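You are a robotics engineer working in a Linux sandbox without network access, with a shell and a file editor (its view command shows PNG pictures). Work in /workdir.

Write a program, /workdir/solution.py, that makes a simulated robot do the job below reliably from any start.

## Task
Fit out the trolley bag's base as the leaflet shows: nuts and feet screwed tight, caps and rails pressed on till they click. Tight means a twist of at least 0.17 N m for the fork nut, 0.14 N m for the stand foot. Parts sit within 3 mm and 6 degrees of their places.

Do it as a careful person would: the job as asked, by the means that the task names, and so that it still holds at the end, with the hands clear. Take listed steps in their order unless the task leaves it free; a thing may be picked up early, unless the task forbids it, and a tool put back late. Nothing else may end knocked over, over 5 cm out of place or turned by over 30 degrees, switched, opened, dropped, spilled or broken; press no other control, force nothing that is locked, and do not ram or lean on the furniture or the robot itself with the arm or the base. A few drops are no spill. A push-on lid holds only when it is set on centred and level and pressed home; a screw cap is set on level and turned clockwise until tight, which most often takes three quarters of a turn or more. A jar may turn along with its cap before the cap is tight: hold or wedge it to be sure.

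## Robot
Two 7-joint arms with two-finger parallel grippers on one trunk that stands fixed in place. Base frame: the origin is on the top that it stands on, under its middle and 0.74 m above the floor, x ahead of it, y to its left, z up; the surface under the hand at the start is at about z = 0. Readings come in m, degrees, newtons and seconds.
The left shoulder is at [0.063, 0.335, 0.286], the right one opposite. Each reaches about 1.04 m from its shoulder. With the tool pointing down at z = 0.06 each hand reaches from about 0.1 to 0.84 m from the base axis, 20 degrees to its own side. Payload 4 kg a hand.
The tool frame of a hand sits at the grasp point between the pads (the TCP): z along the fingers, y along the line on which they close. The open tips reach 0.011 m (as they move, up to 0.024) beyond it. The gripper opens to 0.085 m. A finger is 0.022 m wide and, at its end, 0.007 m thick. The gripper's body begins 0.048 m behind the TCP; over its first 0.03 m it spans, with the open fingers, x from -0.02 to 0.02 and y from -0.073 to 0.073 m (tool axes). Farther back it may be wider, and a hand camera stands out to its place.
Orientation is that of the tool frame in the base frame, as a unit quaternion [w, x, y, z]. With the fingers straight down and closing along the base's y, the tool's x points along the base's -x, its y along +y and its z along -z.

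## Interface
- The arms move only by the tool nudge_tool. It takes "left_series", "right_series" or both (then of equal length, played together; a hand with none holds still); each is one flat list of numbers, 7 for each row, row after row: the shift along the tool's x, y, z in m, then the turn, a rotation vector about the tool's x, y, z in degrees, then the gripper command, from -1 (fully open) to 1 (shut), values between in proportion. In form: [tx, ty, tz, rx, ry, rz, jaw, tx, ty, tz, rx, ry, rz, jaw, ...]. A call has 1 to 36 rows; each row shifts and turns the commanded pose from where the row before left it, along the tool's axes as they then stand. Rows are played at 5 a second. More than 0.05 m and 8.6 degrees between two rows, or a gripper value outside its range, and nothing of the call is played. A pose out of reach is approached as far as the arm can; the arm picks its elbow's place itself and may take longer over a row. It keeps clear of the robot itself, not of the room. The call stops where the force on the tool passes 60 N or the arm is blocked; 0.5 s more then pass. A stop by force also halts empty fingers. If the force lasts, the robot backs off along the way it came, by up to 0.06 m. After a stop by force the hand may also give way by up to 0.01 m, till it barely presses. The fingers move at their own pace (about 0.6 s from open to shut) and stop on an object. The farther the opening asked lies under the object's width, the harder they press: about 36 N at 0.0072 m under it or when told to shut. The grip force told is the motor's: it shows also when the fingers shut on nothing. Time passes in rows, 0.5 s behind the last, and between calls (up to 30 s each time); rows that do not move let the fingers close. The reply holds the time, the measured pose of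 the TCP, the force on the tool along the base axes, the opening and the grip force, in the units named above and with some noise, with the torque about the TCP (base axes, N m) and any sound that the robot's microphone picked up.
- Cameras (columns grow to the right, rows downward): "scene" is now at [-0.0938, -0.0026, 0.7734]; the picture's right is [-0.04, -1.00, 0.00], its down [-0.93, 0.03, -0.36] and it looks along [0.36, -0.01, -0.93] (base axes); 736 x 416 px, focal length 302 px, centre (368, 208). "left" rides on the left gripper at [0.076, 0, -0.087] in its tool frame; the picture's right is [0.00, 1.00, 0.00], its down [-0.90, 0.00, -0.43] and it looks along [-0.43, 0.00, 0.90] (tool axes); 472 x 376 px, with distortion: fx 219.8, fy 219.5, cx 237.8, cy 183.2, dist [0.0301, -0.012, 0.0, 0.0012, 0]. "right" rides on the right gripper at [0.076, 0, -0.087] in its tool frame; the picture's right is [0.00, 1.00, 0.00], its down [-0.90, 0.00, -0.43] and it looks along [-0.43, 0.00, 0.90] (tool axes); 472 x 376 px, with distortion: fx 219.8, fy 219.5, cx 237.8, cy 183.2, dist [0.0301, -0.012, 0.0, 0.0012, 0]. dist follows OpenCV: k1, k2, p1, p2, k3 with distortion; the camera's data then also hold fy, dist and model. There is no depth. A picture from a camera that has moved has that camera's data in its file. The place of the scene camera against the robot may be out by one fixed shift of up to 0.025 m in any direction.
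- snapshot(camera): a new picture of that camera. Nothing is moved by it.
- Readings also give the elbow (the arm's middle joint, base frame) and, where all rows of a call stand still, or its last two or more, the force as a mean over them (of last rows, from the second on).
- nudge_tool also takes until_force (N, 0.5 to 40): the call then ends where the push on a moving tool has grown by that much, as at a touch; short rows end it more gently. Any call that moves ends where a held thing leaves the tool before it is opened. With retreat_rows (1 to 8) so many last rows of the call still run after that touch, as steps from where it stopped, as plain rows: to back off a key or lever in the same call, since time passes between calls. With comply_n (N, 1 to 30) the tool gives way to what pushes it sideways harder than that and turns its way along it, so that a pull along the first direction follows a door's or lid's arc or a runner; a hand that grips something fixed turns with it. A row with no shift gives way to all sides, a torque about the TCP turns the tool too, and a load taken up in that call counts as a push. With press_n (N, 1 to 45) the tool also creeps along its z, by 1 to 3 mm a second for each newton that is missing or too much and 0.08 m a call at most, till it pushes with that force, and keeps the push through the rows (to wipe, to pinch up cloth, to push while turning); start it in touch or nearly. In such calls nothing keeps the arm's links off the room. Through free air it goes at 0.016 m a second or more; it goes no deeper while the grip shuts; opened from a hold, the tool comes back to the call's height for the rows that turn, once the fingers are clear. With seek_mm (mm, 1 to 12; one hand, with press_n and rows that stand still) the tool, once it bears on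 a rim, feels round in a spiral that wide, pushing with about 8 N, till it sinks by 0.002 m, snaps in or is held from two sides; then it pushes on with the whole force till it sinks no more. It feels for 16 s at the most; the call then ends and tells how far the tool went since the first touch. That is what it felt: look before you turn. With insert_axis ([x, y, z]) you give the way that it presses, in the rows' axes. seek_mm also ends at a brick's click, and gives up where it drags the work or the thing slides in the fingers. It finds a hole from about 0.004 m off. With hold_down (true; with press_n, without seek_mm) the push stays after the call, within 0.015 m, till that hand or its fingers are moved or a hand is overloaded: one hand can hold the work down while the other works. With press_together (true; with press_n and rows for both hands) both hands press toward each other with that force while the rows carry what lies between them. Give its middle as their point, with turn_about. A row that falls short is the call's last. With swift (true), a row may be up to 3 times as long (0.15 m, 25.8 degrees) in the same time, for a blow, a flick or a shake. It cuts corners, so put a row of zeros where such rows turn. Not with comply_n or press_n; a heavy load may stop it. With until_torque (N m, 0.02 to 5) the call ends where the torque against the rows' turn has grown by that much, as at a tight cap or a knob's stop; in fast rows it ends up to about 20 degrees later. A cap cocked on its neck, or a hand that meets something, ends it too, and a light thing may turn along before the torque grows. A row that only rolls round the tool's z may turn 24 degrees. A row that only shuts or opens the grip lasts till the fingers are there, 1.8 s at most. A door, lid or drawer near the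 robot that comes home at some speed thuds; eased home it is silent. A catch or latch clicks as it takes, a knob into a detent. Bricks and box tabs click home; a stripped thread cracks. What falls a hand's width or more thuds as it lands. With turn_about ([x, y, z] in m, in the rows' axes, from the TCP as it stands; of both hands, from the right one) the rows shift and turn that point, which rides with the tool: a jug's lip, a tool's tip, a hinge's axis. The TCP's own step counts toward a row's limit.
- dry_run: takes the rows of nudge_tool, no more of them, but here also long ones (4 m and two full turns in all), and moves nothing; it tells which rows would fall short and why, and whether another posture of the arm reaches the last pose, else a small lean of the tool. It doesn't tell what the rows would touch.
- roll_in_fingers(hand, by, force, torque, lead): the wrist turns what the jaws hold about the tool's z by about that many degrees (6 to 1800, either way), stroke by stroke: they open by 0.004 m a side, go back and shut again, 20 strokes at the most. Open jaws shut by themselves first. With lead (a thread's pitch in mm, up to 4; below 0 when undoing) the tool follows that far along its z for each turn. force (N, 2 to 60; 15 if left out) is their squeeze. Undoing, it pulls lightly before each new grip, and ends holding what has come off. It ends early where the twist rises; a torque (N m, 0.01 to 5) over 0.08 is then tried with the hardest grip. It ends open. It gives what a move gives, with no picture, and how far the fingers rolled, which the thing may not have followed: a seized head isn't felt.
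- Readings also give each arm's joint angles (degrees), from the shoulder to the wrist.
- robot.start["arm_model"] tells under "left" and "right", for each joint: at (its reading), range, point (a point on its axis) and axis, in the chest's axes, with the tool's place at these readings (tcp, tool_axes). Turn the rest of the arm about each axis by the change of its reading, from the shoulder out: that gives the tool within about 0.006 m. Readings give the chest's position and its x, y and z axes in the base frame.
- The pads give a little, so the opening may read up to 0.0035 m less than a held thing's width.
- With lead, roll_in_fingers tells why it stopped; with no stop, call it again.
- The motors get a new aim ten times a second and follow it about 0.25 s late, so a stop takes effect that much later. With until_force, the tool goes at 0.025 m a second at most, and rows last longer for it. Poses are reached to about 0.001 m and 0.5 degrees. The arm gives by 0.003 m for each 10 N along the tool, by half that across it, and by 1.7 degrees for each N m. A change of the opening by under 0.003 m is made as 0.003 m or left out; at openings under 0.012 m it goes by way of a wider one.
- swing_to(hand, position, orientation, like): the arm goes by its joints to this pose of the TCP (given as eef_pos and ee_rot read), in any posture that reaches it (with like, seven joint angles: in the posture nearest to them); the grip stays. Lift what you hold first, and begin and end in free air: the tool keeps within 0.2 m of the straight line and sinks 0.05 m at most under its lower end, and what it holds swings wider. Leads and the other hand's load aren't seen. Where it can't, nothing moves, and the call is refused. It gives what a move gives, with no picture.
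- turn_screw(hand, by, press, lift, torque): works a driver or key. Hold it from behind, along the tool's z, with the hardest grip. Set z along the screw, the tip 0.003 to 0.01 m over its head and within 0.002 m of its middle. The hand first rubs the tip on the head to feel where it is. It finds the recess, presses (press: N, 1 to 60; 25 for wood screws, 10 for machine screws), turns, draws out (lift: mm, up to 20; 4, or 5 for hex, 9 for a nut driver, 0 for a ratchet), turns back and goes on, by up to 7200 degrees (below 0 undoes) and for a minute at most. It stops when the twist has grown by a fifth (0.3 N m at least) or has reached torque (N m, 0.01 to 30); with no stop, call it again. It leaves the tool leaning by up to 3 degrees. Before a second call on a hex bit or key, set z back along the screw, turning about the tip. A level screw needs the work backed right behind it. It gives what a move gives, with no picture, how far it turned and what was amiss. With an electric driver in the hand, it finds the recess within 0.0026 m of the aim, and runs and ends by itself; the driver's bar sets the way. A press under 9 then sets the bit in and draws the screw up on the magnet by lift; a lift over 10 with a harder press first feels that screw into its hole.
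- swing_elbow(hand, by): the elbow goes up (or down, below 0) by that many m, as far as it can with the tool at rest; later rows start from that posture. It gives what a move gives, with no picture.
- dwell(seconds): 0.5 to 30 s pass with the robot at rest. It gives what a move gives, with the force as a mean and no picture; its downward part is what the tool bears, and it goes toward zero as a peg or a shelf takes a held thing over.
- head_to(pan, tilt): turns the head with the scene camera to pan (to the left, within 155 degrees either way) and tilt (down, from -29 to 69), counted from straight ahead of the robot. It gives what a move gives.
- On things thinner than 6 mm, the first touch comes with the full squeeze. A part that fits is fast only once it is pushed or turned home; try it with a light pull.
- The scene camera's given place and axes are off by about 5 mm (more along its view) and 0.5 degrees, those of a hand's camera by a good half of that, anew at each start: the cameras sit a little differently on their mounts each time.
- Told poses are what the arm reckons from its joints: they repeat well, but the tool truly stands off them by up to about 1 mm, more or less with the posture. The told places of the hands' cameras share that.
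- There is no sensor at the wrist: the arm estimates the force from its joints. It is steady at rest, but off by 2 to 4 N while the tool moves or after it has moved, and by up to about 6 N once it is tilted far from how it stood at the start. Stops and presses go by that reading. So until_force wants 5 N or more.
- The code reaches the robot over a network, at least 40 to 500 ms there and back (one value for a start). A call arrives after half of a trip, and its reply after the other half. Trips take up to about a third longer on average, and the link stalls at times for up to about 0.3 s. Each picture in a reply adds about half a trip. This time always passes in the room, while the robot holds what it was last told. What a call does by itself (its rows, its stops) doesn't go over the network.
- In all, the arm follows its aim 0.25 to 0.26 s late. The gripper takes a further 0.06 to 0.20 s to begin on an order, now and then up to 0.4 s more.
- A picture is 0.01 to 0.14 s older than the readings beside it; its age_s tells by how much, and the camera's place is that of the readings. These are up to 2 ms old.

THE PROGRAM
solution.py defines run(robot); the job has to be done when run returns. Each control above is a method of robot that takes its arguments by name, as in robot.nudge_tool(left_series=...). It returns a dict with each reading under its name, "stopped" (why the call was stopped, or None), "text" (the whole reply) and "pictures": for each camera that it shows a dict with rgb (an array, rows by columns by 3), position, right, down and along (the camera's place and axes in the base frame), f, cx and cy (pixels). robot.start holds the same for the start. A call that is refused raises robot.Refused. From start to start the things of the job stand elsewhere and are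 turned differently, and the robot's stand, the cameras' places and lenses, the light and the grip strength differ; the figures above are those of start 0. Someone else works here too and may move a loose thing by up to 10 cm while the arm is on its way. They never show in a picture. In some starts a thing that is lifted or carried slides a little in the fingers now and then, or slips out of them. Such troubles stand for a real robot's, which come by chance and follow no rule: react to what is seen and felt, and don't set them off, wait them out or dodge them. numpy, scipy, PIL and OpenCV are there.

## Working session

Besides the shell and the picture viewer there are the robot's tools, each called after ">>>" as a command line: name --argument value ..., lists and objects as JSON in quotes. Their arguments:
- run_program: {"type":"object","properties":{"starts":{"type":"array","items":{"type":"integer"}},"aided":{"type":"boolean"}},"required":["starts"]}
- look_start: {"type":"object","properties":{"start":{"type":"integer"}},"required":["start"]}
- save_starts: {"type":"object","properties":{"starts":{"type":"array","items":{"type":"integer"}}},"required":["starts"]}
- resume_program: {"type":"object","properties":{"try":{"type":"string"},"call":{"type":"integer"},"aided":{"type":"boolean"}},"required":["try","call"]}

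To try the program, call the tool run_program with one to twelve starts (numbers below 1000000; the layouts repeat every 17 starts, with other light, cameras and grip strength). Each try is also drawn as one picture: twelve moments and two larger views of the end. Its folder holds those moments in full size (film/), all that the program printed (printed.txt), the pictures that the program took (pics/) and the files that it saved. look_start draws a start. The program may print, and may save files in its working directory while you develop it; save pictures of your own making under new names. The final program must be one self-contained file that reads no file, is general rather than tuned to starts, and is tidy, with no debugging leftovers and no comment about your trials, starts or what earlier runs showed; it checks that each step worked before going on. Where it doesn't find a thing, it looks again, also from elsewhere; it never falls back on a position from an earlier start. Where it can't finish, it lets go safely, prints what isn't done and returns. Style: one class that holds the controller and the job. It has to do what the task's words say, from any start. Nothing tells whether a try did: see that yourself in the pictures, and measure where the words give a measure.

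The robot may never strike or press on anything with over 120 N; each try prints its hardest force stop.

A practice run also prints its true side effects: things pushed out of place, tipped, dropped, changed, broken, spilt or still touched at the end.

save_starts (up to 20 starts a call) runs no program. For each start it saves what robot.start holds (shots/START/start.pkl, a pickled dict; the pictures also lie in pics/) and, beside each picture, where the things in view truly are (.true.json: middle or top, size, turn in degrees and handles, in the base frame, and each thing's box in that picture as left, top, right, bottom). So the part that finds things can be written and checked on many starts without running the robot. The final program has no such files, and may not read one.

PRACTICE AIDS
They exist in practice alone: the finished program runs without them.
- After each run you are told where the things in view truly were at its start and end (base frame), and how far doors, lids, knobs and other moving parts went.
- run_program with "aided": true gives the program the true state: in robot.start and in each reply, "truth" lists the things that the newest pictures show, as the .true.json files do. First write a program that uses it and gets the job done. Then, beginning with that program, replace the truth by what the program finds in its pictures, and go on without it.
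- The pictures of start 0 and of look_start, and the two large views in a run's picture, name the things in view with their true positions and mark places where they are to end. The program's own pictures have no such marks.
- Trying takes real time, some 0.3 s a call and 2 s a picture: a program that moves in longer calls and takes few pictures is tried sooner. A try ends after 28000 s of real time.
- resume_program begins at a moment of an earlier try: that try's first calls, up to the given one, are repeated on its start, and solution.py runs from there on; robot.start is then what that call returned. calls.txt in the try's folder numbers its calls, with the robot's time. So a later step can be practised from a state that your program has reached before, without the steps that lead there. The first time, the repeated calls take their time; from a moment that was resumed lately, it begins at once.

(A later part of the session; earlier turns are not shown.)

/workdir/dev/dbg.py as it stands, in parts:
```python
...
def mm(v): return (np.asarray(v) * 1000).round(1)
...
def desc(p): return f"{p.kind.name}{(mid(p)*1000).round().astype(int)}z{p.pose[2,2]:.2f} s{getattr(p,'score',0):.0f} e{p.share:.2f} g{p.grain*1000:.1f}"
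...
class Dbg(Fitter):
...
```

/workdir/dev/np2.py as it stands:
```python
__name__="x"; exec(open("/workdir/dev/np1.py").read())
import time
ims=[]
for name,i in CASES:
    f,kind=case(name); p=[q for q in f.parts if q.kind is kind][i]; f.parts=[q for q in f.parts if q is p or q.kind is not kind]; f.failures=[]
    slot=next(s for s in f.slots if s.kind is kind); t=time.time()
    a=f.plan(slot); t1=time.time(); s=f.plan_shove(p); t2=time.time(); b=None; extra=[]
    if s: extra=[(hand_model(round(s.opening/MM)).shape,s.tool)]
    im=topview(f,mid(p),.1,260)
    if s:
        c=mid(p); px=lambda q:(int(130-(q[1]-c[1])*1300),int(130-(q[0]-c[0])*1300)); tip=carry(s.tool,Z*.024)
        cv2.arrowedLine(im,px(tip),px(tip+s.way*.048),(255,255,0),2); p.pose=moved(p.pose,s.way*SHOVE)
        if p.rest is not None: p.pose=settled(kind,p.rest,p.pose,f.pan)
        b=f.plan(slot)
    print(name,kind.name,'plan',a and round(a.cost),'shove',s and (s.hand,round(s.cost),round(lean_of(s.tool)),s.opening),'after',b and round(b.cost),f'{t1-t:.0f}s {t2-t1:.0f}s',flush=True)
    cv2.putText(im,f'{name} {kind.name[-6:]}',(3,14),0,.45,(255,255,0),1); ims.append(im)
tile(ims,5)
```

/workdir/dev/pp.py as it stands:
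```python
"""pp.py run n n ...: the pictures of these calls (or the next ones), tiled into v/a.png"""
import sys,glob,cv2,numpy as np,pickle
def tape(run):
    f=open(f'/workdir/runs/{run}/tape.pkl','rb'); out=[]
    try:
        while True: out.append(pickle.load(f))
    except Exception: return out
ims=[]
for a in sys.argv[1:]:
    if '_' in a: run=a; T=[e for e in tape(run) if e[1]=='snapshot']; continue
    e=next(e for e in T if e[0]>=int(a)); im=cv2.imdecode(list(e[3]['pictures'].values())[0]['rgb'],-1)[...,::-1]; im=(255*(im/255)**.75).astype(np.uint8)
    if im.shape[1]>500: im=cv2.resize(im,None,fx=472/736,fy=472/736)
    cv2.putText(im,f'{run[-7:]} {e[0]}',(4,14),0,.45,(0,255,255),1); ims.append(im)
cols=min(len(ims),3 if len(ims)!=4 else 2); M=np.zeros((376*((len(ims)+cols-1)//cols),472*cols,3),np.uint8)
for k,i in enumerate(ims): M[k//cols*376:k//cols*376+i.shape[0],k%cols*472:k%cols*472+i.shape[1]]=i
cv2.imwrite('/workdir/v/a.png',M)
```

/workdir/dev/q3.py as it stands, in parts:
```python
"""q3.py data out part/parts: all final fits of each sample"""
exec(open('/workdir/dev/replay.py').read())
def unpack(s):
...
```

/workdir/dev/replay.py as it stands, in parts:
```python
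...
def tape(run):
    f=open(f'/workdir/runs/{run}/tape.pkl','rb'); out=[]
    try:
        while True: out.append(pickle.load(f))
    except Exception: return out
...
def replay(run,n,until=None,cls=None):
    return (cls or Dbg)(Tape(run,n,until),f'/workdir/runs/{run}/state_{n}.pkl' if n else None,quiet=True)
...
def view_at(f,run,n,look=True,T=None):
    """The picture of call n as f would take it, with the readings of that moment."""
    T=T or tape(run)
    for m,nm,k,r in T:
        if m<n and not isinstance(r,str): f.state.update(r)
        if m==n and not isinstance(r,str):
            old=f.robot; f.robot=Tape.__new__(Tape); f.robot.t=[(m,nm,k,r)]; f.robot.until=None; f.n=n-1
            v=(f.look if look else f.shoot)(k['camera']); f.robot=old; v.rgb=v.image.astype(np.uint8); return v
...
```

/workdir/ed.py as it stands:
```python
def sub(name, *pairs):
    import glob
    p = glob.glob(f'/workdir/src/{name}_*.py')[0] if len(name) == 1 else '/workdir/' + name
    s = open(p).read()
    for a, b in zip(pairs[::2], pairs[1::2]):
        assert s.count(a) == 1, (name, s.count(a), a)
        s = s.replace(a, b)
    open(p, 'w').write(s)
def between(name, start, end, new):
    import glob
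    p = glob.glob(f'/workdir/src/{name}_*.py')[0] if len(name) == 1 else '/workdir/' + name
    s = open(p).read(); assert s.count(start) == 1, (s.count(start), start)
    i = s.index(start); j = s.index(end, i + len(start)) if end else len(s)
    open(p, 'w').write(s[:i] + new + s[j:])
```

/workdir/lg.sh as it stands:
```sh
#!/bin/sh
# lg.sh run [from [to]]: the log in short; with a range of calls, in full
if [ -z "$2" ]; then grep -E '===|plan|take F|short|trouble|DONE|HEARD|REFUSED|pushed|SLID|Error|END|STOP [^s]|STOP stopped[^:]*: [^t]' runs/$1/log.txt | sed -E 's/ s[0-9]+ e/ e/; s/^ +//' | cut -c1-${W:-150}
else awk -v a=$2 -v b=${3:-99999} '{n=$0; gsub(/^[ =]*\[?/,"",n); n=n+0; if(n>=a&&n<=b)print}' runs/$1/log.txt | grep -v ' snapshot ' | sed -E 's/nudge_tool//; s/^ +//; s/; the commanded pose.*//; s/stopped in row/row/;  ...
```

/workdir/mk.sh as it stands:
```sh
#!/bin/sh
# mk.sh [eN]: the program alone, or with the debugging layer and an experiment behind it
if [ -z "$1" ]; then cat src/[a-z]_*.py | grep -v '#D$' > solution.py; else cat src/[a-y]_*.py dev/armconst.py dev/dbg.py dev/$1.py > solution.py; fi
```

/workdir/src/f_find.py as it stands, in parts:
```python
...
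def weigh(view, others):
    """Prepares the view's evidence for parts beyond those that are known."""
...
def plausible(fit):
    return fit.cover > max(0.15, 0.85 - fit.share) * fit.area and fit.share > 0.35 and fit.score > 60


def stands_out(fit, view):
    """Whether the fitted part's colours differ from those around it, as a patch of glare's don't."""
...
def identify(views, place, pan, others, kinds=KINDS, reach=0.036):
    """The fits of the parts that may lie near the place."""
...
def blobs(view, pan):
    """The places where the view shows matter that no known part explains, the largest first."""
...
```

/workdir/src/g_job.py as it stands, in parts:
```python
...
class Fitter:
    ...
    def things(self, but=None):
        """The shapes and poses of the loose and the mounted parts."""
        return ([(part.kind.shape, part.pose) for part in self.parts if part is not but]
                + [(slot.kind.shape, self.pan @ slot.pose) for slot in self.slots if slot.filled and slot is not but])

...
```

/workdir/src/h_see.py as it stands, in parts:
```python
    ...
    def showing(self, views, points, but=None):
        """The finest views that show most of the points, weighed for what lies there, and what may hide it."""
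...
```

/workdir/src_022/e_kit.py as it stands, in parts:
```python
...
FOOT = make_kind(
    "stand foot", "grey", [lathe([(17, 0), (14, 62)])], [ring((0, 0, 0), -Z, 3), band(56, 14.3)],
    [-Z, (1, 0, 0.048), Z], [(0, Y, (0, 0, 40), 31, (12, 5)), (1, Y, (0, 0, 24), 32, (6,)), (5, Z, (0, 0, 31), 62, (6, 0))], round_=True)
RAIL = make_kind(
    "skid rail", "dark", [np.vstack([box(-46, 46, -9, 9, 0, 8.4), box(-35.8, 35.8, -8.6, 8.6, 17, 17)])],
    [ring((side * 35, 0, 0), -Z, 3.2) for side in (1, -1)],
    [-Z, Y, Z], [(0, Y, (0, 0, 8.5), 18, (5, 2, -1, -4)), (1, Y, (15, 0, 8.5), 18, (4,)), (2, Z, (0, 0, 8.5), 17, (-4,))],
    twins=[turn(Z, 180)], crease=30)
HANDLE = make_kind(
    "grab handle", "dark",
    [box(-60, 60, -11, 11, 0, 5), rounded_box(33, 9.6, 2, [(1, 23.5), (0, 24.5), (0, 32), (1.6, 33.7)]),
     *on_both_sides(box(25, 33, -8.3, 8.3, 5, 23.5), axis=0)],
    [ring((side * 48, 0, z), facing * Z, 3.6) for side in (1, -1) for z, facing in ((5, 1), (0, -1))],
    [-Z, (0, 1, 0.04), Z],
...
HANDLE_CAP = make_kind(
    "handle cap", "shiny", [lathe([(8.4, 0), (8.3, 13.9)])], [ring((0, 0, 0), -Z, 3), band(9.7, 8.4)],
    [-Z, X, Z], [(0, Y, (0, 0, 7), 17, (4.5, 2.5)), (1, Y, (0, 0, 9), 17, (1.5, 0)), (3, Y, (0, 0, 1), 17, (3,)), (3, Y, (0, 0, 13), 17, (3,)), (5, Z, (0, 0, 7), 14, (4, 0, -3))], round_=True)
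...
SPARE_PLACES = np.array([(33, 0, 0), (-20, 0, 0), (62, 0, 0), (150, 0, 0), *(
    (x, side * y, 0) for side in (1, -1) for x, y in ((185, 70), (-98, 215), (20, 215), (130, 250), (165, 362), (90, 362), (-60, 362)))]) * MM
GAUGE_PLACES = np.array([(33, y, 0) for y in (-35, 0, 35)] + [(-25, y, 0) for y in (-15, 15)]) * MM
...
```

```bash
cd /workdir && python3 bad.py 023; head -40 runs/023_start42/log.txt | cut -c1-170
```

```text
023_start42
   stand foot R: [385]T:the pan isn't where it [389]l23 stage [409]l notake [413]l26 notake [433]l24 notake [463]noplan T:no stand foot is to be [489]l23 stage notake [495]l23 s4 c0
=== [385] t1307 cpu1 stand foot R try 4
386 t0 snapshot {'camera': 'scene'}
387 t1309 nudge_tool  l[316.8  93.3 147. ] l42 y-120 w47.6 F[ 0 -1  0]
388 t1314 swing_to  l[269.6 580.2 330.4] l0 y30 w47.6 F[-1  0  0] dq81 off6
389 t0 snapshot {'camera': 'scene'}
   [389] trouble the pan isn't where it was
=== [389] t1314 cpu2 stand foot R try 5
390 t0 snapshot {'camera': 'scene'}
   [390] plan left stand foot[270 119  52]z-0.05 s432 e0.86 g2.8 cost16.0 lean23 w31 open47 rest [-0. -0. -1.]
391 t1321 nudge_tool  l[269.8 580.1 330.2] l0 y30 w50.7 F[-1  0  0]
392 t1327 swing_to  l[256.2 159.9 153.2] l23 y-118 w50.7 F[0 1 0] dq110 off3
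393 t0 snapshot {'camera': 'left'}
394 t1329 nudge_tool  l[232.5 117.3 153.1] l23 y-118 w50.7 F[-1  0  0]
395 t1330 nudge_tool  l[233.5 117.6 119.6] l23 y-117 w50.7 F[-2 -1  2]
396 t0 snapshot {'camera': 'left'}
   [396]   - skid rail[439 402  17]z1.00 s1633 e0.77 g3.5
   [396]   - skid rail[393 475  17]z1.00 s1398 e0.89 g3.5
   [396]   - stand foot[271 119  53]z-0.05 s2714 e0.70 g2.8
   [396]   + skid rail[439 402  17]z1.00 s1634 e0.77 g1.9 true-est [-0.3 -2.9  1.3] yaw-89.0 tilt0
   [396]   + skid rail[393 475  17]z1.00 s1398 e0.89 g2.0 true-est [-0.4 -3.5  1.4] yaw134.0 tilt0
   [396]   + stand foot[271 119  53]z-0.05 s5758 e0.68 g0.8 true-est [-1.  -0.4 -0.1] yaw-118.0 tilt93
   [396] again left stand foot[271 119  53]z-0.05 s5758 e0.68 g0.8 cost22.6 lean23 w32 open48 rest [-0. -0. -1.]
397 t1334 nudge_tool  l[249.2 111.1 120.2] l24 y-118 w47.6 F[-1  1  0]
398 t1337 nudge_tool {'until_force': 6} l[270.1 115.3  69.6] l24 y-118 w47.6 F[0 0 3]
399 t1339 nudge_tool  l[270.2 114.9  70.1] l23 y-119 w33.7 F[0 0 2]
400 t1341 nudge_tool  l[269.8 114.6 157.5] l23 y-119 w33.7 F[ 0 -1 -1] H[-0.3  0.4 -0.2]t93
   [400] take True
401 t1343 nudge_tool  l[270.  114.1 187.7] l23 y-119 w33.7 F[ 0  0 -1] H[-0.3  1.  -0.1]t93
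402 t1350 swing_to  l[ 180.1 -122.5  193. ] l58 y120 w33.7 F[ 2  2 -1] dq103 off1 H[ 0.1 -0.2  0.4]t17
403 t1351 nudge_tool  l[ 180.2 -122.8  162.5] l58 y120 w33.7 F[3 1 0] H[ 0.  -0.8 -0.2]t17
404 t0 snapshot {'camera': 'left'}
   [404]   held share [0.58 0.56] 228.8419
   [404]   held [-0.3 -0.  -0.2] [-0.02  0.82  0.08] true-est [-0.2  0.1 -0.1] yaw112.0 tilt17
405 t1353 nudge_tool  l[ 180.6 -122.3  162.5] l58 y120 w33.7 F[3 1 0] H[ 0.5 -0.1 -0.6]t17
406 t1355 nudge_tool  l[ 181.1 -122.1   85.8] l58 y120 w33.7 F[2 2 1] H[ 1.  -0.  -0.9]t17
407 t1358 nudge_tool {'until_force': 6} l[ 180.  -122.3   46.7] l58 y120 w33.7 F[1 2 1] H[ 1.7  0.1 -0.2]t16 STOP stopped in row 9 (left hand): touch; the commanded pose 
408 t1360 nudge_tool  l[ 179.9 -122.3   46.7] l58 y120 w48.3 F[1 2 1]
409 t1362 nudge_tool  l[ 140.8 -145.9   75.3] l58 y120 w48.3 F[2 3 0]
=== [409] t1362 cpu8 stand foot R try 6
   [409] plan left stand foot[ 195 -114   40]z1.00 s0 e1.00 ginf cost1.4 lean0 w31 open47 rest None
```

```bash
cd /workdir && W=170 ./lg.sh 023_start42 409 497 | grep -v "skid rail\|handle" | cut -c1-170 | head -130
```

```text
409 t1362   l[ 140.8 -145.9   75.3] l58 y120 w48.3 F[2 3 0]
=== [409] t1362 cpu8 stand foot R try 6
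[409] plan left stand foot[ 195 -114   40]z1.00 s0 e1.00 ginf cost1.4 lean0 w31 open47 rest None
410 t1363   l[ 140.5 -145.8  162.5] l58 y120 w48.3 F[1 1 0]
411 t1364   l[ 140.4 -145.9  162.5] l58 y120 w48.3 F[1 1 0]
412 t1368 swing_to  l[159.8 -78.6 146.5] l0 y136 w48.3 F[0 0 1] dq55 off2
[413]   - stand foot[ 195 -114   40]z1.00 s0 e1.00 ginf
[413] again None
[413] take False
=== [413] t1368 cpu9 stand foot R try 7
415 t1373   l[159.7 -78.7 146.4] l0 y136 w85.3 F[0 0 1]
416 t1375 swing_to  l[359.2  -5.3 190.6] l0 y180 w85.3 F[-2 -2 -1] dq28 off1
418 t1383 swing_to  l[135.7 548.2 181.4] l0 y-150 w85.3 F[0 0 1] dq104 off14
420 t1385   r[ 270.5 -580.   329.4] l0 y150 w85.3 F[ 2  0 -2]
421 t1396 swing_to  l[270.1 580.3 329.7] l0 y30 w85.3 F[-2 -1 -1] dq201 off10
422 t1400 swing_to  r[ 481.5 -266.7  180.4] l0 y-120 w85.3 F[ 1 -1  0] dq48 off1
425 t1407 swing_to  r[ 153.8 -401.4  175.9] l35 y-120 w85.3 F[ 2  0 -3] dq41 off2
427 t1411 swing_to  r[ 476.8 -367.9  181.7] l0 y-90 w85.3 F[ 1  0 -2] dq27 off0
[429]   + stand foot[ 158 -131   36]z0.90 s248 e0.71 g2.8 true-est [-1.2  2.8 -0.7] yaw125.0 tilt23
[429] plan left stand foot[ 158 -131   36]z0.90 s248 e0.71 g2.8 cost6.2 lean26 w31 open47 rest None
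430 t1416   l[270.  580.3 329.8] l0 y30 w50.3 F[-2 -1 -1]
431 t1421 swing_to  r[ 269.7 -580.1  330.4] l0 y150 w85.3 F[1 0 0] dq74 off8
432 t1428 swing_to  l[ 169.7 -128.4  158.1] l26 y-174 w50.3 F[0 0 1] dq133 off1
[433]   - stand foot[ 158 -131   36]z0.90 s248 e0.71 g2.8
[433] again None
[433] take False
=== [433] t1428 cpu16 stand foot R try 8
435 t1432   l[ 170.1 -128.2  158.3] l26 y-173 w85.3 F[ 0 -1  1]
436 t1438 swing_to  l[275.8 485.6 136.3] l0 y60 w85.3 F[ 0 -2  0] dq126 off3
437 t1440   l[275.3 485.5 120.3] l0 y60 w85.3 F[-1  0  1]
439 t1442   l[275.5 485.2 136.7] l0 y60 w85.3 F[-1 -1  0]
440 t1450 swing_to  l[  34.7 -158.3  135.7] l0 y180 w85.3 F[-2  0  1] dq125 off2
441 t1452   l[  34.5 -158.1  118.9] l0 y180 w85.3 F[-1 -1  0]
443 t1454   l[  34.7 -158.   136.8] l0 y180 w85.3 F[-2 -2  0]
444 t1456   l[  34.6 -158.1  186.3] l0 y-180 w85.3 F[-1 -1  0]
445 t1457   l[  34.6 -158.   256.4] l0 y-180 w85.3 F[-2 -1 -2]
446 t1462 swing_to  l[420.2 300.8 299.9] l0 y-90 w85.3 F[-1 -3  1] dq84 off4
447 t1466 swing_to  l[ 270.3 -355.8  139.1] l20 y-150 w85.3 F[ 0 -1  0] dq68 off0
448 t1468   l[ 270.8 -355.5   94.5] l20 y-150 w85.3 F[-1 -1  2]
451 t1472   l[ 270.6 -355.4  139.4] l20 y-150 w85.3 F[ 0 -2  0]
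452 t1476 swing_to  l[495.6 293.6 181.3] l0 y-30 w85.3 F[ 0 -2  0] dq70 off1
454 t1480 swing_to  l[516.8 507.4 181. ] l0 y0 w85.3 F[ 0  0 -1] dq26 off2
456 t1483 swing_to  l[269.6 580.1 330.2] l0 y30 w85.3 F[-1 -1 -1] dq28 off3
457 t1486 swing_to  r[ 498.8 -450.7  180.7] l0 y-150 w85.3 F[ 1  0 -2] dq27 off0
[459]   + stand foot[ 157 -130   36]z0.91 s309 e0.79 g2.8 true-est [ 0.1  1.8 -1.3] yaw125.0 tilt23
[459] plan left stand foot[ 157 -130   36]z0.91 s309 e0.79 g2.8 cost6.1 lean24 w31 open47 rest None
460 t1490   l[270.2 580.1 330.1] l0 y30 w50.3 F[-1 -1 -1]
461 t1493 swing_to  r[ 269.6 -580.3  330.1] l0 y150 w85.3 F[ 0  1 -2] dq31 off4
462 t1500 swing_to  l[ 169.7 -151.6  156.8] l24 y159 w50.3 F[ 0  0 -1] dq139 off1
[463]   - stand foot[ 157 -130   36]z0.91 s309 e0.79 g2.8
[463] again None
[463] take False
=== [463] t1500 cpu23 stand foot R try 9
465 t1505   l[ 170.1 -151.5  156.9] l24 y159 w85.3 F[ 0  0 -1]
466 t1509 swing_to  l[480.6 129.5 181.5] l0 y-60 w85.3 F[-2 -1  0] dq66 off1
468 t1511   l[480.1 129.4 185.7] l0 y-60 w85.3 F[-2 -1 -1]
469 t1512   l[480.4 129.5 257. ] l0 y-60 w85.3 F[-2 -1  0]
470 t1516 swing_to  l[419.9 299.7 299.7] l0 y-90 w85.3 F[ 0  0 -1] dq51 off0
471 t1522 swing_to  l[539.  693.4 181.1] l0 y30 w85.3 F[0 0 0] dq78 off1
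474 t1525   l[538.5 692.9 186.4] l0 y30 w85.3 F[0 0 0]
475 t1527   l[538.1 693.1 256.1] l0 y30 w85.3 F[-1 -2  0]
476 t1532 swing_to  l[419.7 299.7 300. ] l0 y-90 w85.3 F[0 0 1] dq78 off1
477 t1535 swing_to  l[480.8 -27.9 181.8] l0 y-120 w85.3 F[0 0 0] dq36 off1
479 t1539 swing_to  l[ 469.6 -263.2  155.4] l20 y-150 w85.3 F[ 0 -1 -1] dq17 off2
481 t1544 swing_to  l[316.6 248.6 218.9] l0 y-150 w85.3 F[ 0 -2  0] dq63 off2
483 t1547 swing_to  l[497.   88.4 181. ] l0 y-150 w85.3 F[-1  1  1] dq37 off1
486 t1551   l[496.7  89.2 186.4] l0 y-150 w85.3 F[-1  0  0]
487 t1553   l[496.5  89.1 256.2] l0 y-150 w85.3 F[-2  0  0]
488 t1559 swing_to  l[495.8 269.5 180.9] l0 y-150 w85.3 F[ 0 -1  0] dq22 off0
[489] plan None
[489] trouble no stand foot is to be found
=== [489] t1559 cpu33 stand foot R try 10
491 t1566 swing_to  l[ 377.4 -252.   181.4] l0 y-150 w85.3 F[-1  0  1] dq60 off0
[492]   + stand foot[ 145 -115   15]z-0.05 s329 e0.45 g1.9 true-est [ 12.2 -12.5  19.5] yaw125.0 tilt23
[492] plan left stand foot[ 145 -115   15]z-0.05 s329 e0.45 g1.9 cost13.3 lean23 w31 open47 rest [-0. -0. -1.]
493 t1571   l[ 377.7 -251.7  181.1] l0 y-150 w50.3 F[0 0 1]
494 t1576 swing_to  l[133.  -73.6 156.3] l23 y-121 w50.3 F[ 1 -1  0] dq79 off1
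[495]   - stand foot[ 145 -115   15]z-0.05 s329 e0.45 g1.9
[495]   + stand foot[ 158 -128   37]z0.92 s1786 e0.80 g1.1 true-est [-1.  -0.5 -2.3] yaw125.0 tilt23
[495] again None
[495] take False
=== [495] t1576 cpu38 stand foot R try 11
[495] plan left stand foot[ 158 -128   37]z0.92 s1786 e0.80 g1.1 cost2.8 lean23 w31 open47 rest None
496 t1579   l[133.  -73.5 155.5] l23 y-121 w50.3 F[ 1 -1  0]
497 t1580 swing_to  l[157.2 -95.6 156.6] l22 y-124 w50.3 F[-1  0  0] dq10 off1
```

```bash
cd /workdir && python3 dev/pp.py 023_start42 404 411 414 430 433 492
```

```text
(no output)
```

View /workdir/v/a.png

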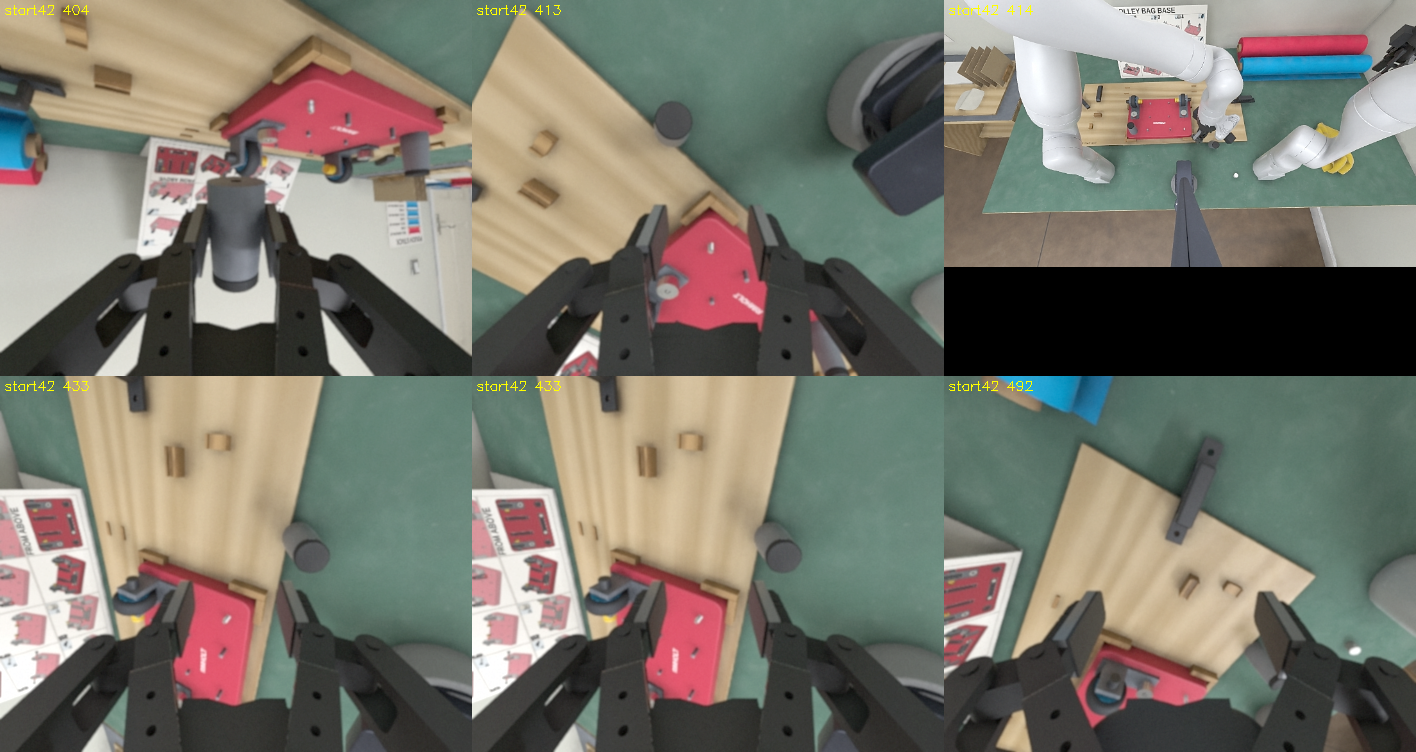

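```bash
cd /workdir && export OMP_NUM_THREADS=1 OPENBLAS_NUM_THREADS=1; cat > dev/t3.py <<'EOF'
import sys
exec(open('/workdir/dev/replay.py').read())
Dbg.note=lambda *a:None
run='023_start42'; T=tape(run)
for st,n in ((409,413),(413,433),(433,463)):
    f=replay(run,st); f.robot=None; f.parts=[p for p in f.parts if p.kind is not FOOT]
    v=view_at(f,run,n,T=T); weigh(v,f.things())
    for place in blobs(v,f.pan):
        if np.linalg.norm(place[:2]-(0.157,-0.128))>0.06: continue
        views,others=f.showing([v],place+0.01*np.array([0*X,X,-X,Y,-Y]))
        print(n,mm(place),len(views))
        for fit in sorted(identify(views,place,f.pan,others,[FOOT,RAIL,HANDLE,HANDLE_CAP]),key=lambda x:-x.score)[:4]:
            fit.grain=0; print('   ',desc(fit),fit.rest,round(fit.cover/fit.area,2),plausible(fit),stands_out(fit,v))
EOF
python3 dev/t3.py
```

```text
413 [ 163.1 -128.5   12. ] 1
    stand foot[ 154 -131   31]z-1.00 s649 e0.33 g0.0 [0. 0. 1.] 0.53 False True
    stand foot[ 154 -128   31]z1.00 s641 e0.29 g0.0 [-0. -0. -1.] 0.6 False True
    stand foot[ 154 -130   31]z-1.00 s619 e0.30 g0.0 [0. 0. 1.] 0.53 False True
    stand foot[ 153 -130   31]z1.00 s387 e0.17 g0.0 [-0. -0. -1.] 0.58 False True
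433 [ 159.3 -117.5   12. ] 1
    stand foot[ 165 -127   21]z0.14 s629 e0.33 g0.0 [1.   0.   0.05] 0.41 False True
    stand foot[ 161 -120   21]z-0.22 s499 e0.28 g0.0 [1.   0.   0.05] 0.41 False True
    stand foot[ 160 -116   13]z-0.21 s465 e0.31 g0.0 None 0.45 False True
    stand foot[ 162 -126   21]z-0.23 s435 e0.27 g0.0 [1.   0.   0.05] 0.38 False True
463 [ 163.6 -112.7   12. ] 1
    stand foot[ 167 -120   13]z-0.10 s556 e0.32 g0.0 None 0.47 False True
    stand foot[ 164 -127   22]z-0.05 s506 e0.30 g0.0 [1.   0.   0.05] 0.36 False True
    stand foot[ 162 -120   22]z-0.05 s461 e0.28 g0.0 [1.   0.   0.05] 0.37 False True
    stand foot[ 162 -119   21]z-0.05 s429 e0.29 g0.0 [1.   0.   0.05] 0.35 False True
```

```bash
cd /workdir && export OMP_NUM_THREADS=1 OPENBLAS_NUM_THREADS=1; cat dev/pall.sh; sh dev/pall.sh "2 3 4 5 6 8" "10 11 12 13 15 16" > /tmp/p0 2>&1; python3 - <<'EOF'
from ed import *
sub('e','((185, 70), (-98, 215), (20, 215), (130, 250), (165, 362), (90, 362), (-60, 362))','((180, 70), (-85, 215), (20, 215), (130, 250), (165, 350), (90, 350), (-70, 350))')
EOF
sh dev/pall.sh "2 3 4 5 6 8" "10 11 12 13 15 16" > /tmp/p1 2>&1; wc -l /tmp/p0 /tmp/p1; cut -c1-200 /tmp/p0 | head -40; echo; cut -c1-200 /tmp/p1 | head -40
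```

```text
export OMP_NUM_THREADS=1 OPENBLAS_NUM_THREADS=1
(timeout 550 python3 dev/p1.py $1 > /tmp/pa.txt 2>&1 &  timeout 550 python3 dev/p1.py $2 > /tmp/pb.txt 2>&1; wait); cat /tmp/pa.txt /tmp/pb.txt | python3 -c "
import sys,re
for l in sys.stdin:
    p=l.strip().split(' | ')
    print(p[0][:6], ' | '.join(re.sub(r'STAGE\[.*\]| m16| tip0','',x) for x in p if 'STAGE' in x or '!!' in x or x=='sq' or (m:=re.search(r' c(\d+)',x)) and int(m[1])>9) if len(p)>1 else l)"
  12 /tmp/p0
  12 /tmp/p1
  24 total
2 27s  nutL:r c8 l15  l15 7.4s | nutR:r c10 l7  l8 5.4s | capR:r c4 l15  l0 0.7s | footR:l c12 l48  l45 0.8s | capR:r c11 l30  l30 4.0s
3 23s  nutR:l c3 l8  l8 1.2s | footR:l c12 l48  l45 1.4s | railL:l c20 l1  l52 tip38 8.6s | railR:l c20 l4  l52 tip38 3.4s | capR:l c8 l30  l30 2.3s
4 20s  nutL:l c3 l0  l0 5.3s | nutR:l c9 l29  l30 3.5s | footR:l c5 l15  l15 0.9s | capL:r c4 l15  l15 2.4s
5 19s  nutL:l c8 l15  l15 6.8s | nutR:r c12 l12  l52 tip16 2.9s
6 10s  nutL:r c5 l15  l15 2.8s | nutR:l c18 l15 m12  l58 tip32 1.6s | capR:l c5 l8  l8 1.1s
8 16s  nutR:l c7 l30  l30 4.7s | footR:l c10 l35  l35 1.9s | footR:l c13 l23  l58 tip17 1.0s | capR:l c15 l48  l52 tip8 1.2s
10 18s !!axle cap-1:NONE [] | footR:r c5 l8  l8 1.6s | capL:l c9 l23  l23 7.6s | capR:r c10 l15 m8  l0 1.8s | capR:r c12 l15  l52 tip23 2.1s
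11 35s nutL:r c6 l15  l15 4.9s | nutR:l c6 l9  l8 3.0s | capR:l c6 l15  l0 0.7s | footL:l c1 l1  l0 4.9s | footR:l c7 l30  l30 3.5s | railR:l c20 l5  l52 tip38 1.6s | railR:l c19 l0  l52 tip38 5.0s | 
12 16s nutR:l c11 l30  l30 3.2s | footL:l c1 l0  l0 1.3s | footR:r c5 l16  l15 1.2s | capR:l c6 l8  l8 3.5s
13 17s nutR:r c6 l15  l15 1.2s | footR:l c11 l8  l8 4.1s | railR:l c19 l0  l52 tip38 3.4s | capR:r c9 l22  l23 2.3s
15 17s nutR:l c8 l30  l30 4.6s | footL:l c1 l1  l0 3.1s | capR:l c12 l38  l52 tip1 1.7s
16 21s nutL:l c29 l30 m8  l58 tip32 1.3s | !!fork nut-1:NONE [] | capR:l c6 l15  l0 0.7s | capL:r c14 l38  l38 10.1s | capR:l c15 l29  l52 tip23 4.0s

2 24s  nutL:r c8 l15  l15 6.7s | nutR:r c10 l7  l8 4.9s | capR:r c4 l15  l0 0.7s | footR:l c12 l48  l45 0.7s | capR:r c11 l30  l30 3.4s
3 21s  nutR:l c3 l8  l8 1.0s | footR:l c12 l48  l45 1.3s | railL:l c20 l1  l52 tip38 8.1s | railR:l c20 l4  l52 tip38 3.2s | capR:l c8 l30  l30 2.2s
4 19s  nutL:l c3 l0  l0 5.2s | nutR:l c9 l29  l30 3.6s | footR:l c5 l15  l15 0.8s | capL:r c4 l15  l15 2.2s
5 18s  nutL:l c8 l15  l15 6.2s | nutR:r c12 l12  l52 tip16 2.8s
6 10s  nutL:r c5 l15  l15 2.5s | nutR:l c18 l15 m12  l58 tip32 1.5s | capR:l c5 l8  l8 1.1s
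8 15s  nutR:l c7 l30  l30 4.5s | footR:l c10 l35  l35 1.9s | footR:l c13 l23  l58 tip17 0.9s | capR:l c15 l48  l52 tip8 1.2s
10 17s !!axle cap-1:NONE [] | footR:r c5 l8  l8 1.5s | capL:l c9 l23  l23 7.1s | capR:r c10 l15 m8  l0 1.7s | capR:r c12 l15  l52 tip23 1.9s
11 31s nutL:r c6 l15  l15 4.4s | nutR:l c6 l9  l8 2.6s | capR:l c6 l15  l0 0.6s | footL:l c1 l1  l0 4.2s | footR:l c7 l30  l30 3.2s | railR:l c20 l5  l52 tip38 1.4s | railR:l c19 l0  l52 tip38 4.7s | 
12 15s nutR:l c11 l30  l30 3.2s | footL:l c1 l0  l0 1.3s | footR:r c5 l16  l15 1.1s | capR:l c6 l8  l8 3.3s
13 16s nutR:r c6 l15  l15 1.1s | footR:l c11 l8  l8 3.9s | railR:l c19 l0  l52 tip38 3.2s | capR:r c9 l22  l23 2.1s
15 16s nutR:l c8 l30  l30 4.3s | footL:l c1 l1  l0 2.9s | capR:l c12 l38  l52 tip1 1.7s
16 20s nutL:l c29 l30 m8  l58 tip32 1.3s | !!fork nut-1:NONE [] | capR:l c6 l15  l0 0.7s | capL:r c14 l38  l38 9.6s | capR:l c15 l29  l52 tip23 3.8s
```

```bash
cd /workdir && ./mk.sh && awk 'length>120{c++} length>130{d++} END{print c, d, NR}' solution.py; python3 -m pyflakes solution.py 2>&1 | head; python3 - <<'EOF'
import ast,re,collections
s=open('/workdir/solution.py').read(); t=ast.parse(s)
names=collections.Counter(re.findall(r'[A-Za-z_]\w*',s))
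defs=[n.name for n in ast.walk(t) if isinstance(n,(ast.FunctionDef,ast.ClassDef))]+[x.id for n in t.body if isinstance(n,ast.Assign) for tt in n.targets for x in ast.walk(tt) if isinstance(x,ast.Name)]
print('once:',[d for d in defs if names[d]<2])
read={n.attr for n in ast.walk(t) if isinstance(n,ast.Attribute) and isinstance(n.ctx,ast.Load)}
kw={k.arg for n in ast.walk(t) if isinstance(n,ast.Call) and getattr(n.func,'id','')=='Bag' for k in n.keywords if k.arg}
st={n.attr for n in ast.walk(t) if isinstance(n,ast.Attribute) and isinstance(n.ctx,ast.Store)}
print('unread:',(kw|st)-read)
for f in ast.walk(t):
    if isinstance(f,ast.FunctionDef):
        L={n.id for n in ast.walk(f) if isinstance(n,ast.Name) and isinstance(n.ctx,ast.Load)}
        S={n.id for n in ast.walk(f) if isinstance(n,ast.Name) and isinstance(n.ctx,ast.Store)}|{a.arg for a in f.args.args}
        if u:=S-L-{'_','self'}: print(f.name,u)
EOF
grep -n '.\{121,\}' src/*.py | awk -F: '{print $1}' | uniq -c
```

```text
65 19 2041
python3.13: No module named pyflakes
once: []
unread: {'spread'}
      2 src/b_shape.py
     14 src/e_kit.py
      9 src/f_find.py
      7 src/g_job.py
     14 src/h_see.py
      9 src/i_plan.py
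     10 src/j_fit.py
```

```bash
cd /workdir && cp solution.py /tmp/before.py && grep -n '.\{121,\}' src/*.py | sed 's/^src\///; s/_[a-z]*\.py//' ; grep -n "spread\b" dev/q3.py dev/q4.py dev/p1.py dev/dbg.py dev/np2.py; grep -n "postures(" src/*.py dev/p1.py dev/mock.py | grep -v ranked
```

```text
b:55:            rows.append(np.r_[centre + radius * spoke, np.cross(normal, spoke), face, face, 1, 2 * np.pi * radius / count])
b:59:    return Bag(pieces=pieces, planes=planes, low=corners.min(0), high=corners.max(0), points=rows[:, :3], tangents=rows[:, 3:6], face1=rows[:, 6:9],
e:20:    return Bag(name=name, shape=shape, skin=skin(pieces, 4), rests=unit(rests), grasps=grasps, round=round_, count=count,
e:40:    [-Z, X, Z, (0.75, 0, -0.66)], [(0, Y, (0, 0, 2), 25, (6, 3, 0)), (3, Y, (0, 0, -4), 25, (3,)), (3, Y, (0, 0, 8), 25, (3,)), (5, Z, (0, 0, 0), 16, (4, 0, -3))], round_=True)
e:46:    "axle pin", "shiny", [lathe([(7, -14), (7.8, -13), (7.8, 0)]), lathe([(3.95, 0), (3.95, 47.3), (2.4, 48.8)], sides=20)], [],
e:47:    [X, (0.996, 0, 0.09), -Z], [(0, Y, (0, 0, -13.5), 16, (5, 3)), (4, Y, (0, 0, 16), 8, (3,)), (5, Z, (0, 0, 17.4), 63, (3,))], round_=True)
e:50:    [X, -Z, Z], [(0, Y, (0, 0, 14), 18, (2.7,)), (1, Y, (0, 0, 8), 18, (4, 0)), (5, Z, (0, 0, 8), 16, (4, 0, -3))], round_=True)
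e:53:    [-Z, (1, 0, 0.048), Z], [(0, Y, (0, 0, 40), 31, (12, 5)), (1, Y, (0, 0, 24), 32, (6,)), (5, Z, (0, 0, 31), 62, (6, 0))], round_=True)
e:57:    [-Z, Y, Z], [(0, Y, (0, 0, 8.5), 18, (5, 2, -1, -4)), (1, Y, (15, 0, 8.5), 18, (4,)), (2, Z, (0, 0, 8.5), 17, (-4,))],
e:65:    [(0, Y, (0, 0, 28), 19.6, (10, 5)), (1, X, (0, 0, 24), 66, (6, 2)), (5, Z, (0, 0, 17), 34, (3,)), (6, Z, (20, 0, 17), 34, (3,)),
e:69:    [-Z, X, Z], [(0, Y, (0, 0, 7), 17, (4.5, 2.5)), (1, Y, (0, 0, 9), 17, (1.5, 0)), (3, Y, (0, 0, 1), 17, (3,)), (3, Y, (0, 0, 13), 17, (3,)), (5, Z, (0, 0, 7), 14, (4, 0, -3))], round_=True)
e:93:    (x, side * y, 0) for side in (1, -1) for x, y in ((180, 70), (-85, 215), (20, 215), (130, 250), (165, 350), (90, 350), (-70, 350)))]) * MM
e:105:            (PIN, (62, 127, 35), 53, 4, WHEEL), (AXLE_CAP, (62, 88.5, 35), 15, 4, PIN), (FOOT, (-66, 108, 0), 14, 7.5, None),
e:106:            (RAIL, (33, 42, 0), 10, 5.5, None), (HANDLE, (-66, 0, 0), 17, 3, None), (HANDLE_CAP, (-66, 48, 6), 11, 10, HANDLE)):
e:112:                             hosts=hosts + (hosts[0].hosts if hosts else []), filled=False, done=False, tries=0, idle_runs=0))
e:119:    return make_shape(FITTED_PAN.pieces * pan + [carry(slot.pose, piece) for slot in slots for piece in slot.kind.shape.pieces],
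f:115:    fitting = {"yellow": yellow, "shiny": (1 - yellow) * ramp(bright, 25, 75), "grey": (1 - yellow) * ramp(bright, 5, 45) * ramp(bright, 220, 160),
f:132:    inside = [(np.minimum(x - shape.low[0], shape.high[0] - x) > inset) & (np.minimum(y - shape.low[1], shape.high[1] - y) > inset)
f:204:                tried = [entry for entry in tried if apart(entry[1], pose)[1] > (40 if kind.shape.radius < 0.02 else 130)]
f:215:        plain, evidence = imprint(view.trust.shape, kind, project(view, corners), corners[:, 2]), view.evidence[kind.colours]
f:229:    core, around = (mask & (view.trust > 0) for mask in (~widened(~inside, 1), widened(inside, 5) & ~widened(inside, 2)))
f:278:    rough = best_first(examine(kind, pose @ turn(np.cross(rest, X + Y + Z), tip), views, pan, others, rest, slack=kind.shape.radius / 6 + 0.002, rounds=1)
f:297:        propped = (straddles(pan, points, 0.004) or any(gap_to(*prop, points, 0.004) < 0.004 for prop in props if prop[0] is not PAN)
f:320:    mask = cv2.morphologyEx((view.matter * view.trust > 0.5).astype(np.uint8), cv2.MORPH_OPEN, np.ones((3, 3), np.uint8))
f:346:    ways = [away, Z, -Z] if rolls else [away] + [side * axis for axis in (X, Y, Z) for side in (1, -1) if abs(axis @ rest) < 0.9]
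g:13:    ((0, 0, 0), (0, 0, 0.05), 0.055), ((0.045, 0, 0.125), (-0.08, 0, 0.1), 0.047), ((0, 0, 0.13), (-0.17, 0, 0.7), 0.04))]
g:31:        self.resting = {hand: self.links(hand, self.ranked_postures(hand, self.park_pose(hand))[0][1]) for hand in HANDS}
g:33:        self.offsets = {hand: (self.tool(hand) @ CAMERA)[:3, 3] - robot.start["pictures"][hand]["position"] for hand in HANDS}
g:63:        return pose_of(self.state[hand + "_eef_pos"], Rotation.from_quat(np.roll(self.state[hand + "_ee_rot"], -1)).as_matrix())
g:96:        stopped = self.play(hand, [[*rotation(-spin * k / count) @ change[:3, 3] / count, *np.degrees(spin) / count, opening]
g:141:            if np.linalg.norm(middle - middle.clip(low, high)) < shape.radius + gap and gap_to(shape, pose, points, gap) < gap:
g:254:        """Lifts the hand clear, takes it over and lets it down to the pose. A load goes higher, in case it hangs askew."""
h:5:        view = make_view({**picture, "position": picture["position"] + self.offsets.get(camera, 0 * Z)}, self.mounts[camera])
h:10:        view.links = MAST + [link for hand in HANDS for link in self.links(hand, self.joints(hand))[:5 - (hand == camera)]]
h:53:        roomy = [vantage for vantage in vantages if (reach := self.posture(hand, vantage, OPEN, like, 70)) and reach.cramped < 2]
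h:79:                return levelled(refine(PAN, pose, [view], (6, 3, 2), (pose, stiffness((10, 10, 0.2, 0.05, 0.05, 3)))).pose)
h:96:            for more in range(-45, 46, 15) for steeper in (0, -10, 10)]) for yaw, pitch in ((-60, 0), (-150, 15), (-240, -10))]
h:130:        self.mounts["scene"] = refine(make_shape(PAN.pieces + BOARD.pieces, spacing=5), self.pan, [scene], (4, 2, 2), fixed,
h:143:        fit = max((refine(assembly(near), self.pan, red, reaches, (self.pan, stiffness((3, 3, 0.6, 0.1, 0.1, 1))), others)
h:144:                   for reaches in ((3, 2, 2), (12, 6, 3, 2))), key=lambda fit: fit.share - apart(fit.pose, self.pan)[0] / 0.1)
h:222:        """Adds the part that lies near the place, if there is one, and returns it; its z may be known to be `laid` one way."""
h:253:        if found and part.grain < np.inf and found.share < min(0.55, part.share - 0.1) and found.score < 1.15 * fit.score:
h:270:                places = [place for place in blobs(view, self.pan) if all(np.linalg.norm(place - old) > 0.015 for old in tried)]
h:278:            missed = ramp(np.linalg.norm(cells - view.pose[:3, 3], axis=1) / view.focal[0], 0.8 * MM, 4.5 * MM).clip(0.05)
h:297:        """Looks about, at least so often, till all the parts of the kind are known: at doubtful parts and unseen places."""
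h:305:            likely = np.clip(1 - np.linalg.norm(np.maximum(np.abs(CELLS - (-0.03, 0, 0)) - (0.24, 0.46, 0), 0), axis=2) / 0.2, 0.1, 1)
i:20:        ranked = [(cost + reach[0], cost, tool) for cost, tool in options for reach in self.ranked_postures(hand, tool, start)[:1]]
i:32:            onward = [moved(tool, Z * TRAVEL_HEIGHT), back, moved(back, Z * max(0, TRAVEL_HEIGHT + 0.03 - back[2, 3])), *further(tool)]
i:33:            reaches = list(itertools.takewhile(bool, (self.posture(hand, pose, jaws[1], reach.joints, 95) for pose in onward)))
i:49:        return self.access(hand, options, grasp.width, self.obstacles(part), [(part.kind.shape, part.pose)], self.joints(hand))
i:81:            hand_low = min(carry(pose @ grasp.pose, hand_model(round(grasp.width / MM) + wider).fingers)[:, 2].min() for wider in (0, 4))
i:83:            if drop < 4 * MM and (tipped < 12 or carry(pose, kind.skin.mean(0))[2] - part_low + drop < crest + 1.5 * MM):
i:100:                    and (place := self.placing(slot, hand, grasp)) and (pick := self.picking(part, hand, grasp, options))):
i:131:        pairs = list(itertools.product([part for part in self.parts if part.kind is kind], [near.hand] if near else HANDS))
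i:141:        points, obstacles, options = carry(part.pose, part.kind.skin), self.obstacles(part) + [(BACKDROP, self.room)], []
j:4:        """Looks closely at the part and grips it; returns the plan as it then stands, or None if that came to nothing."""
j:12:        if not plan or not self.hand_has_room(near := plan.pick.tool @ shift(z=-APPROACH), self.jaws[hand], self.obstacles(), MM):
j:25:                self.held = Bag(kind=slot.kind, hand=hand, width=plan.grasp.width, in_hand=pose_of(missed) @ inverse(plan.grasp.pose))
j:101:        if apart(tool, self.tool(held.hand))[1] > 15 or not self.hand_has_room(tool, held.width, self.obstacles(), -1.5 * MM):
j:106:        """Touches the held part down on the pan, with the tool turned so, to learn just how it lies between the fingers."""
j:126:        self.held.in_hand = inverse(tool) @ moved(pose, Z * (PAN_TOP - carry(pose, self.held.kind.shape.corners)[:, 2].min()))
j:212:        """Takes the best of the accesses to a mounted part, as far as a close look; returns it with the pan's pose and the views."""
j:231:        options = [(abs(pitch) / 8, axle @ pointing_down(yaw, pitch) @ shift(z=-0.01)) for yaw in (0, 180) for pitch in (0, 20, -20)]
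j:281:        """Takes hold of a part that is in its slot but not home, and drives it home; one that never gets tight comes off."""
j:335:        return next((slot for slot in self.slots if not slot.done and slot.tries < 20 and all(host.done for host in slot.hosts)), None)
src/d_arm.py:31:def postures(arm, tool, swivels):
src/g_job.py:168:        joints = postures(arm, tool, swivels)[0]
dev/mock.py:12:        Q=s.S.postures(s.arm[h],T,np.arange(-100,101,2.5))[0]; L=s.arm[h].limits
```

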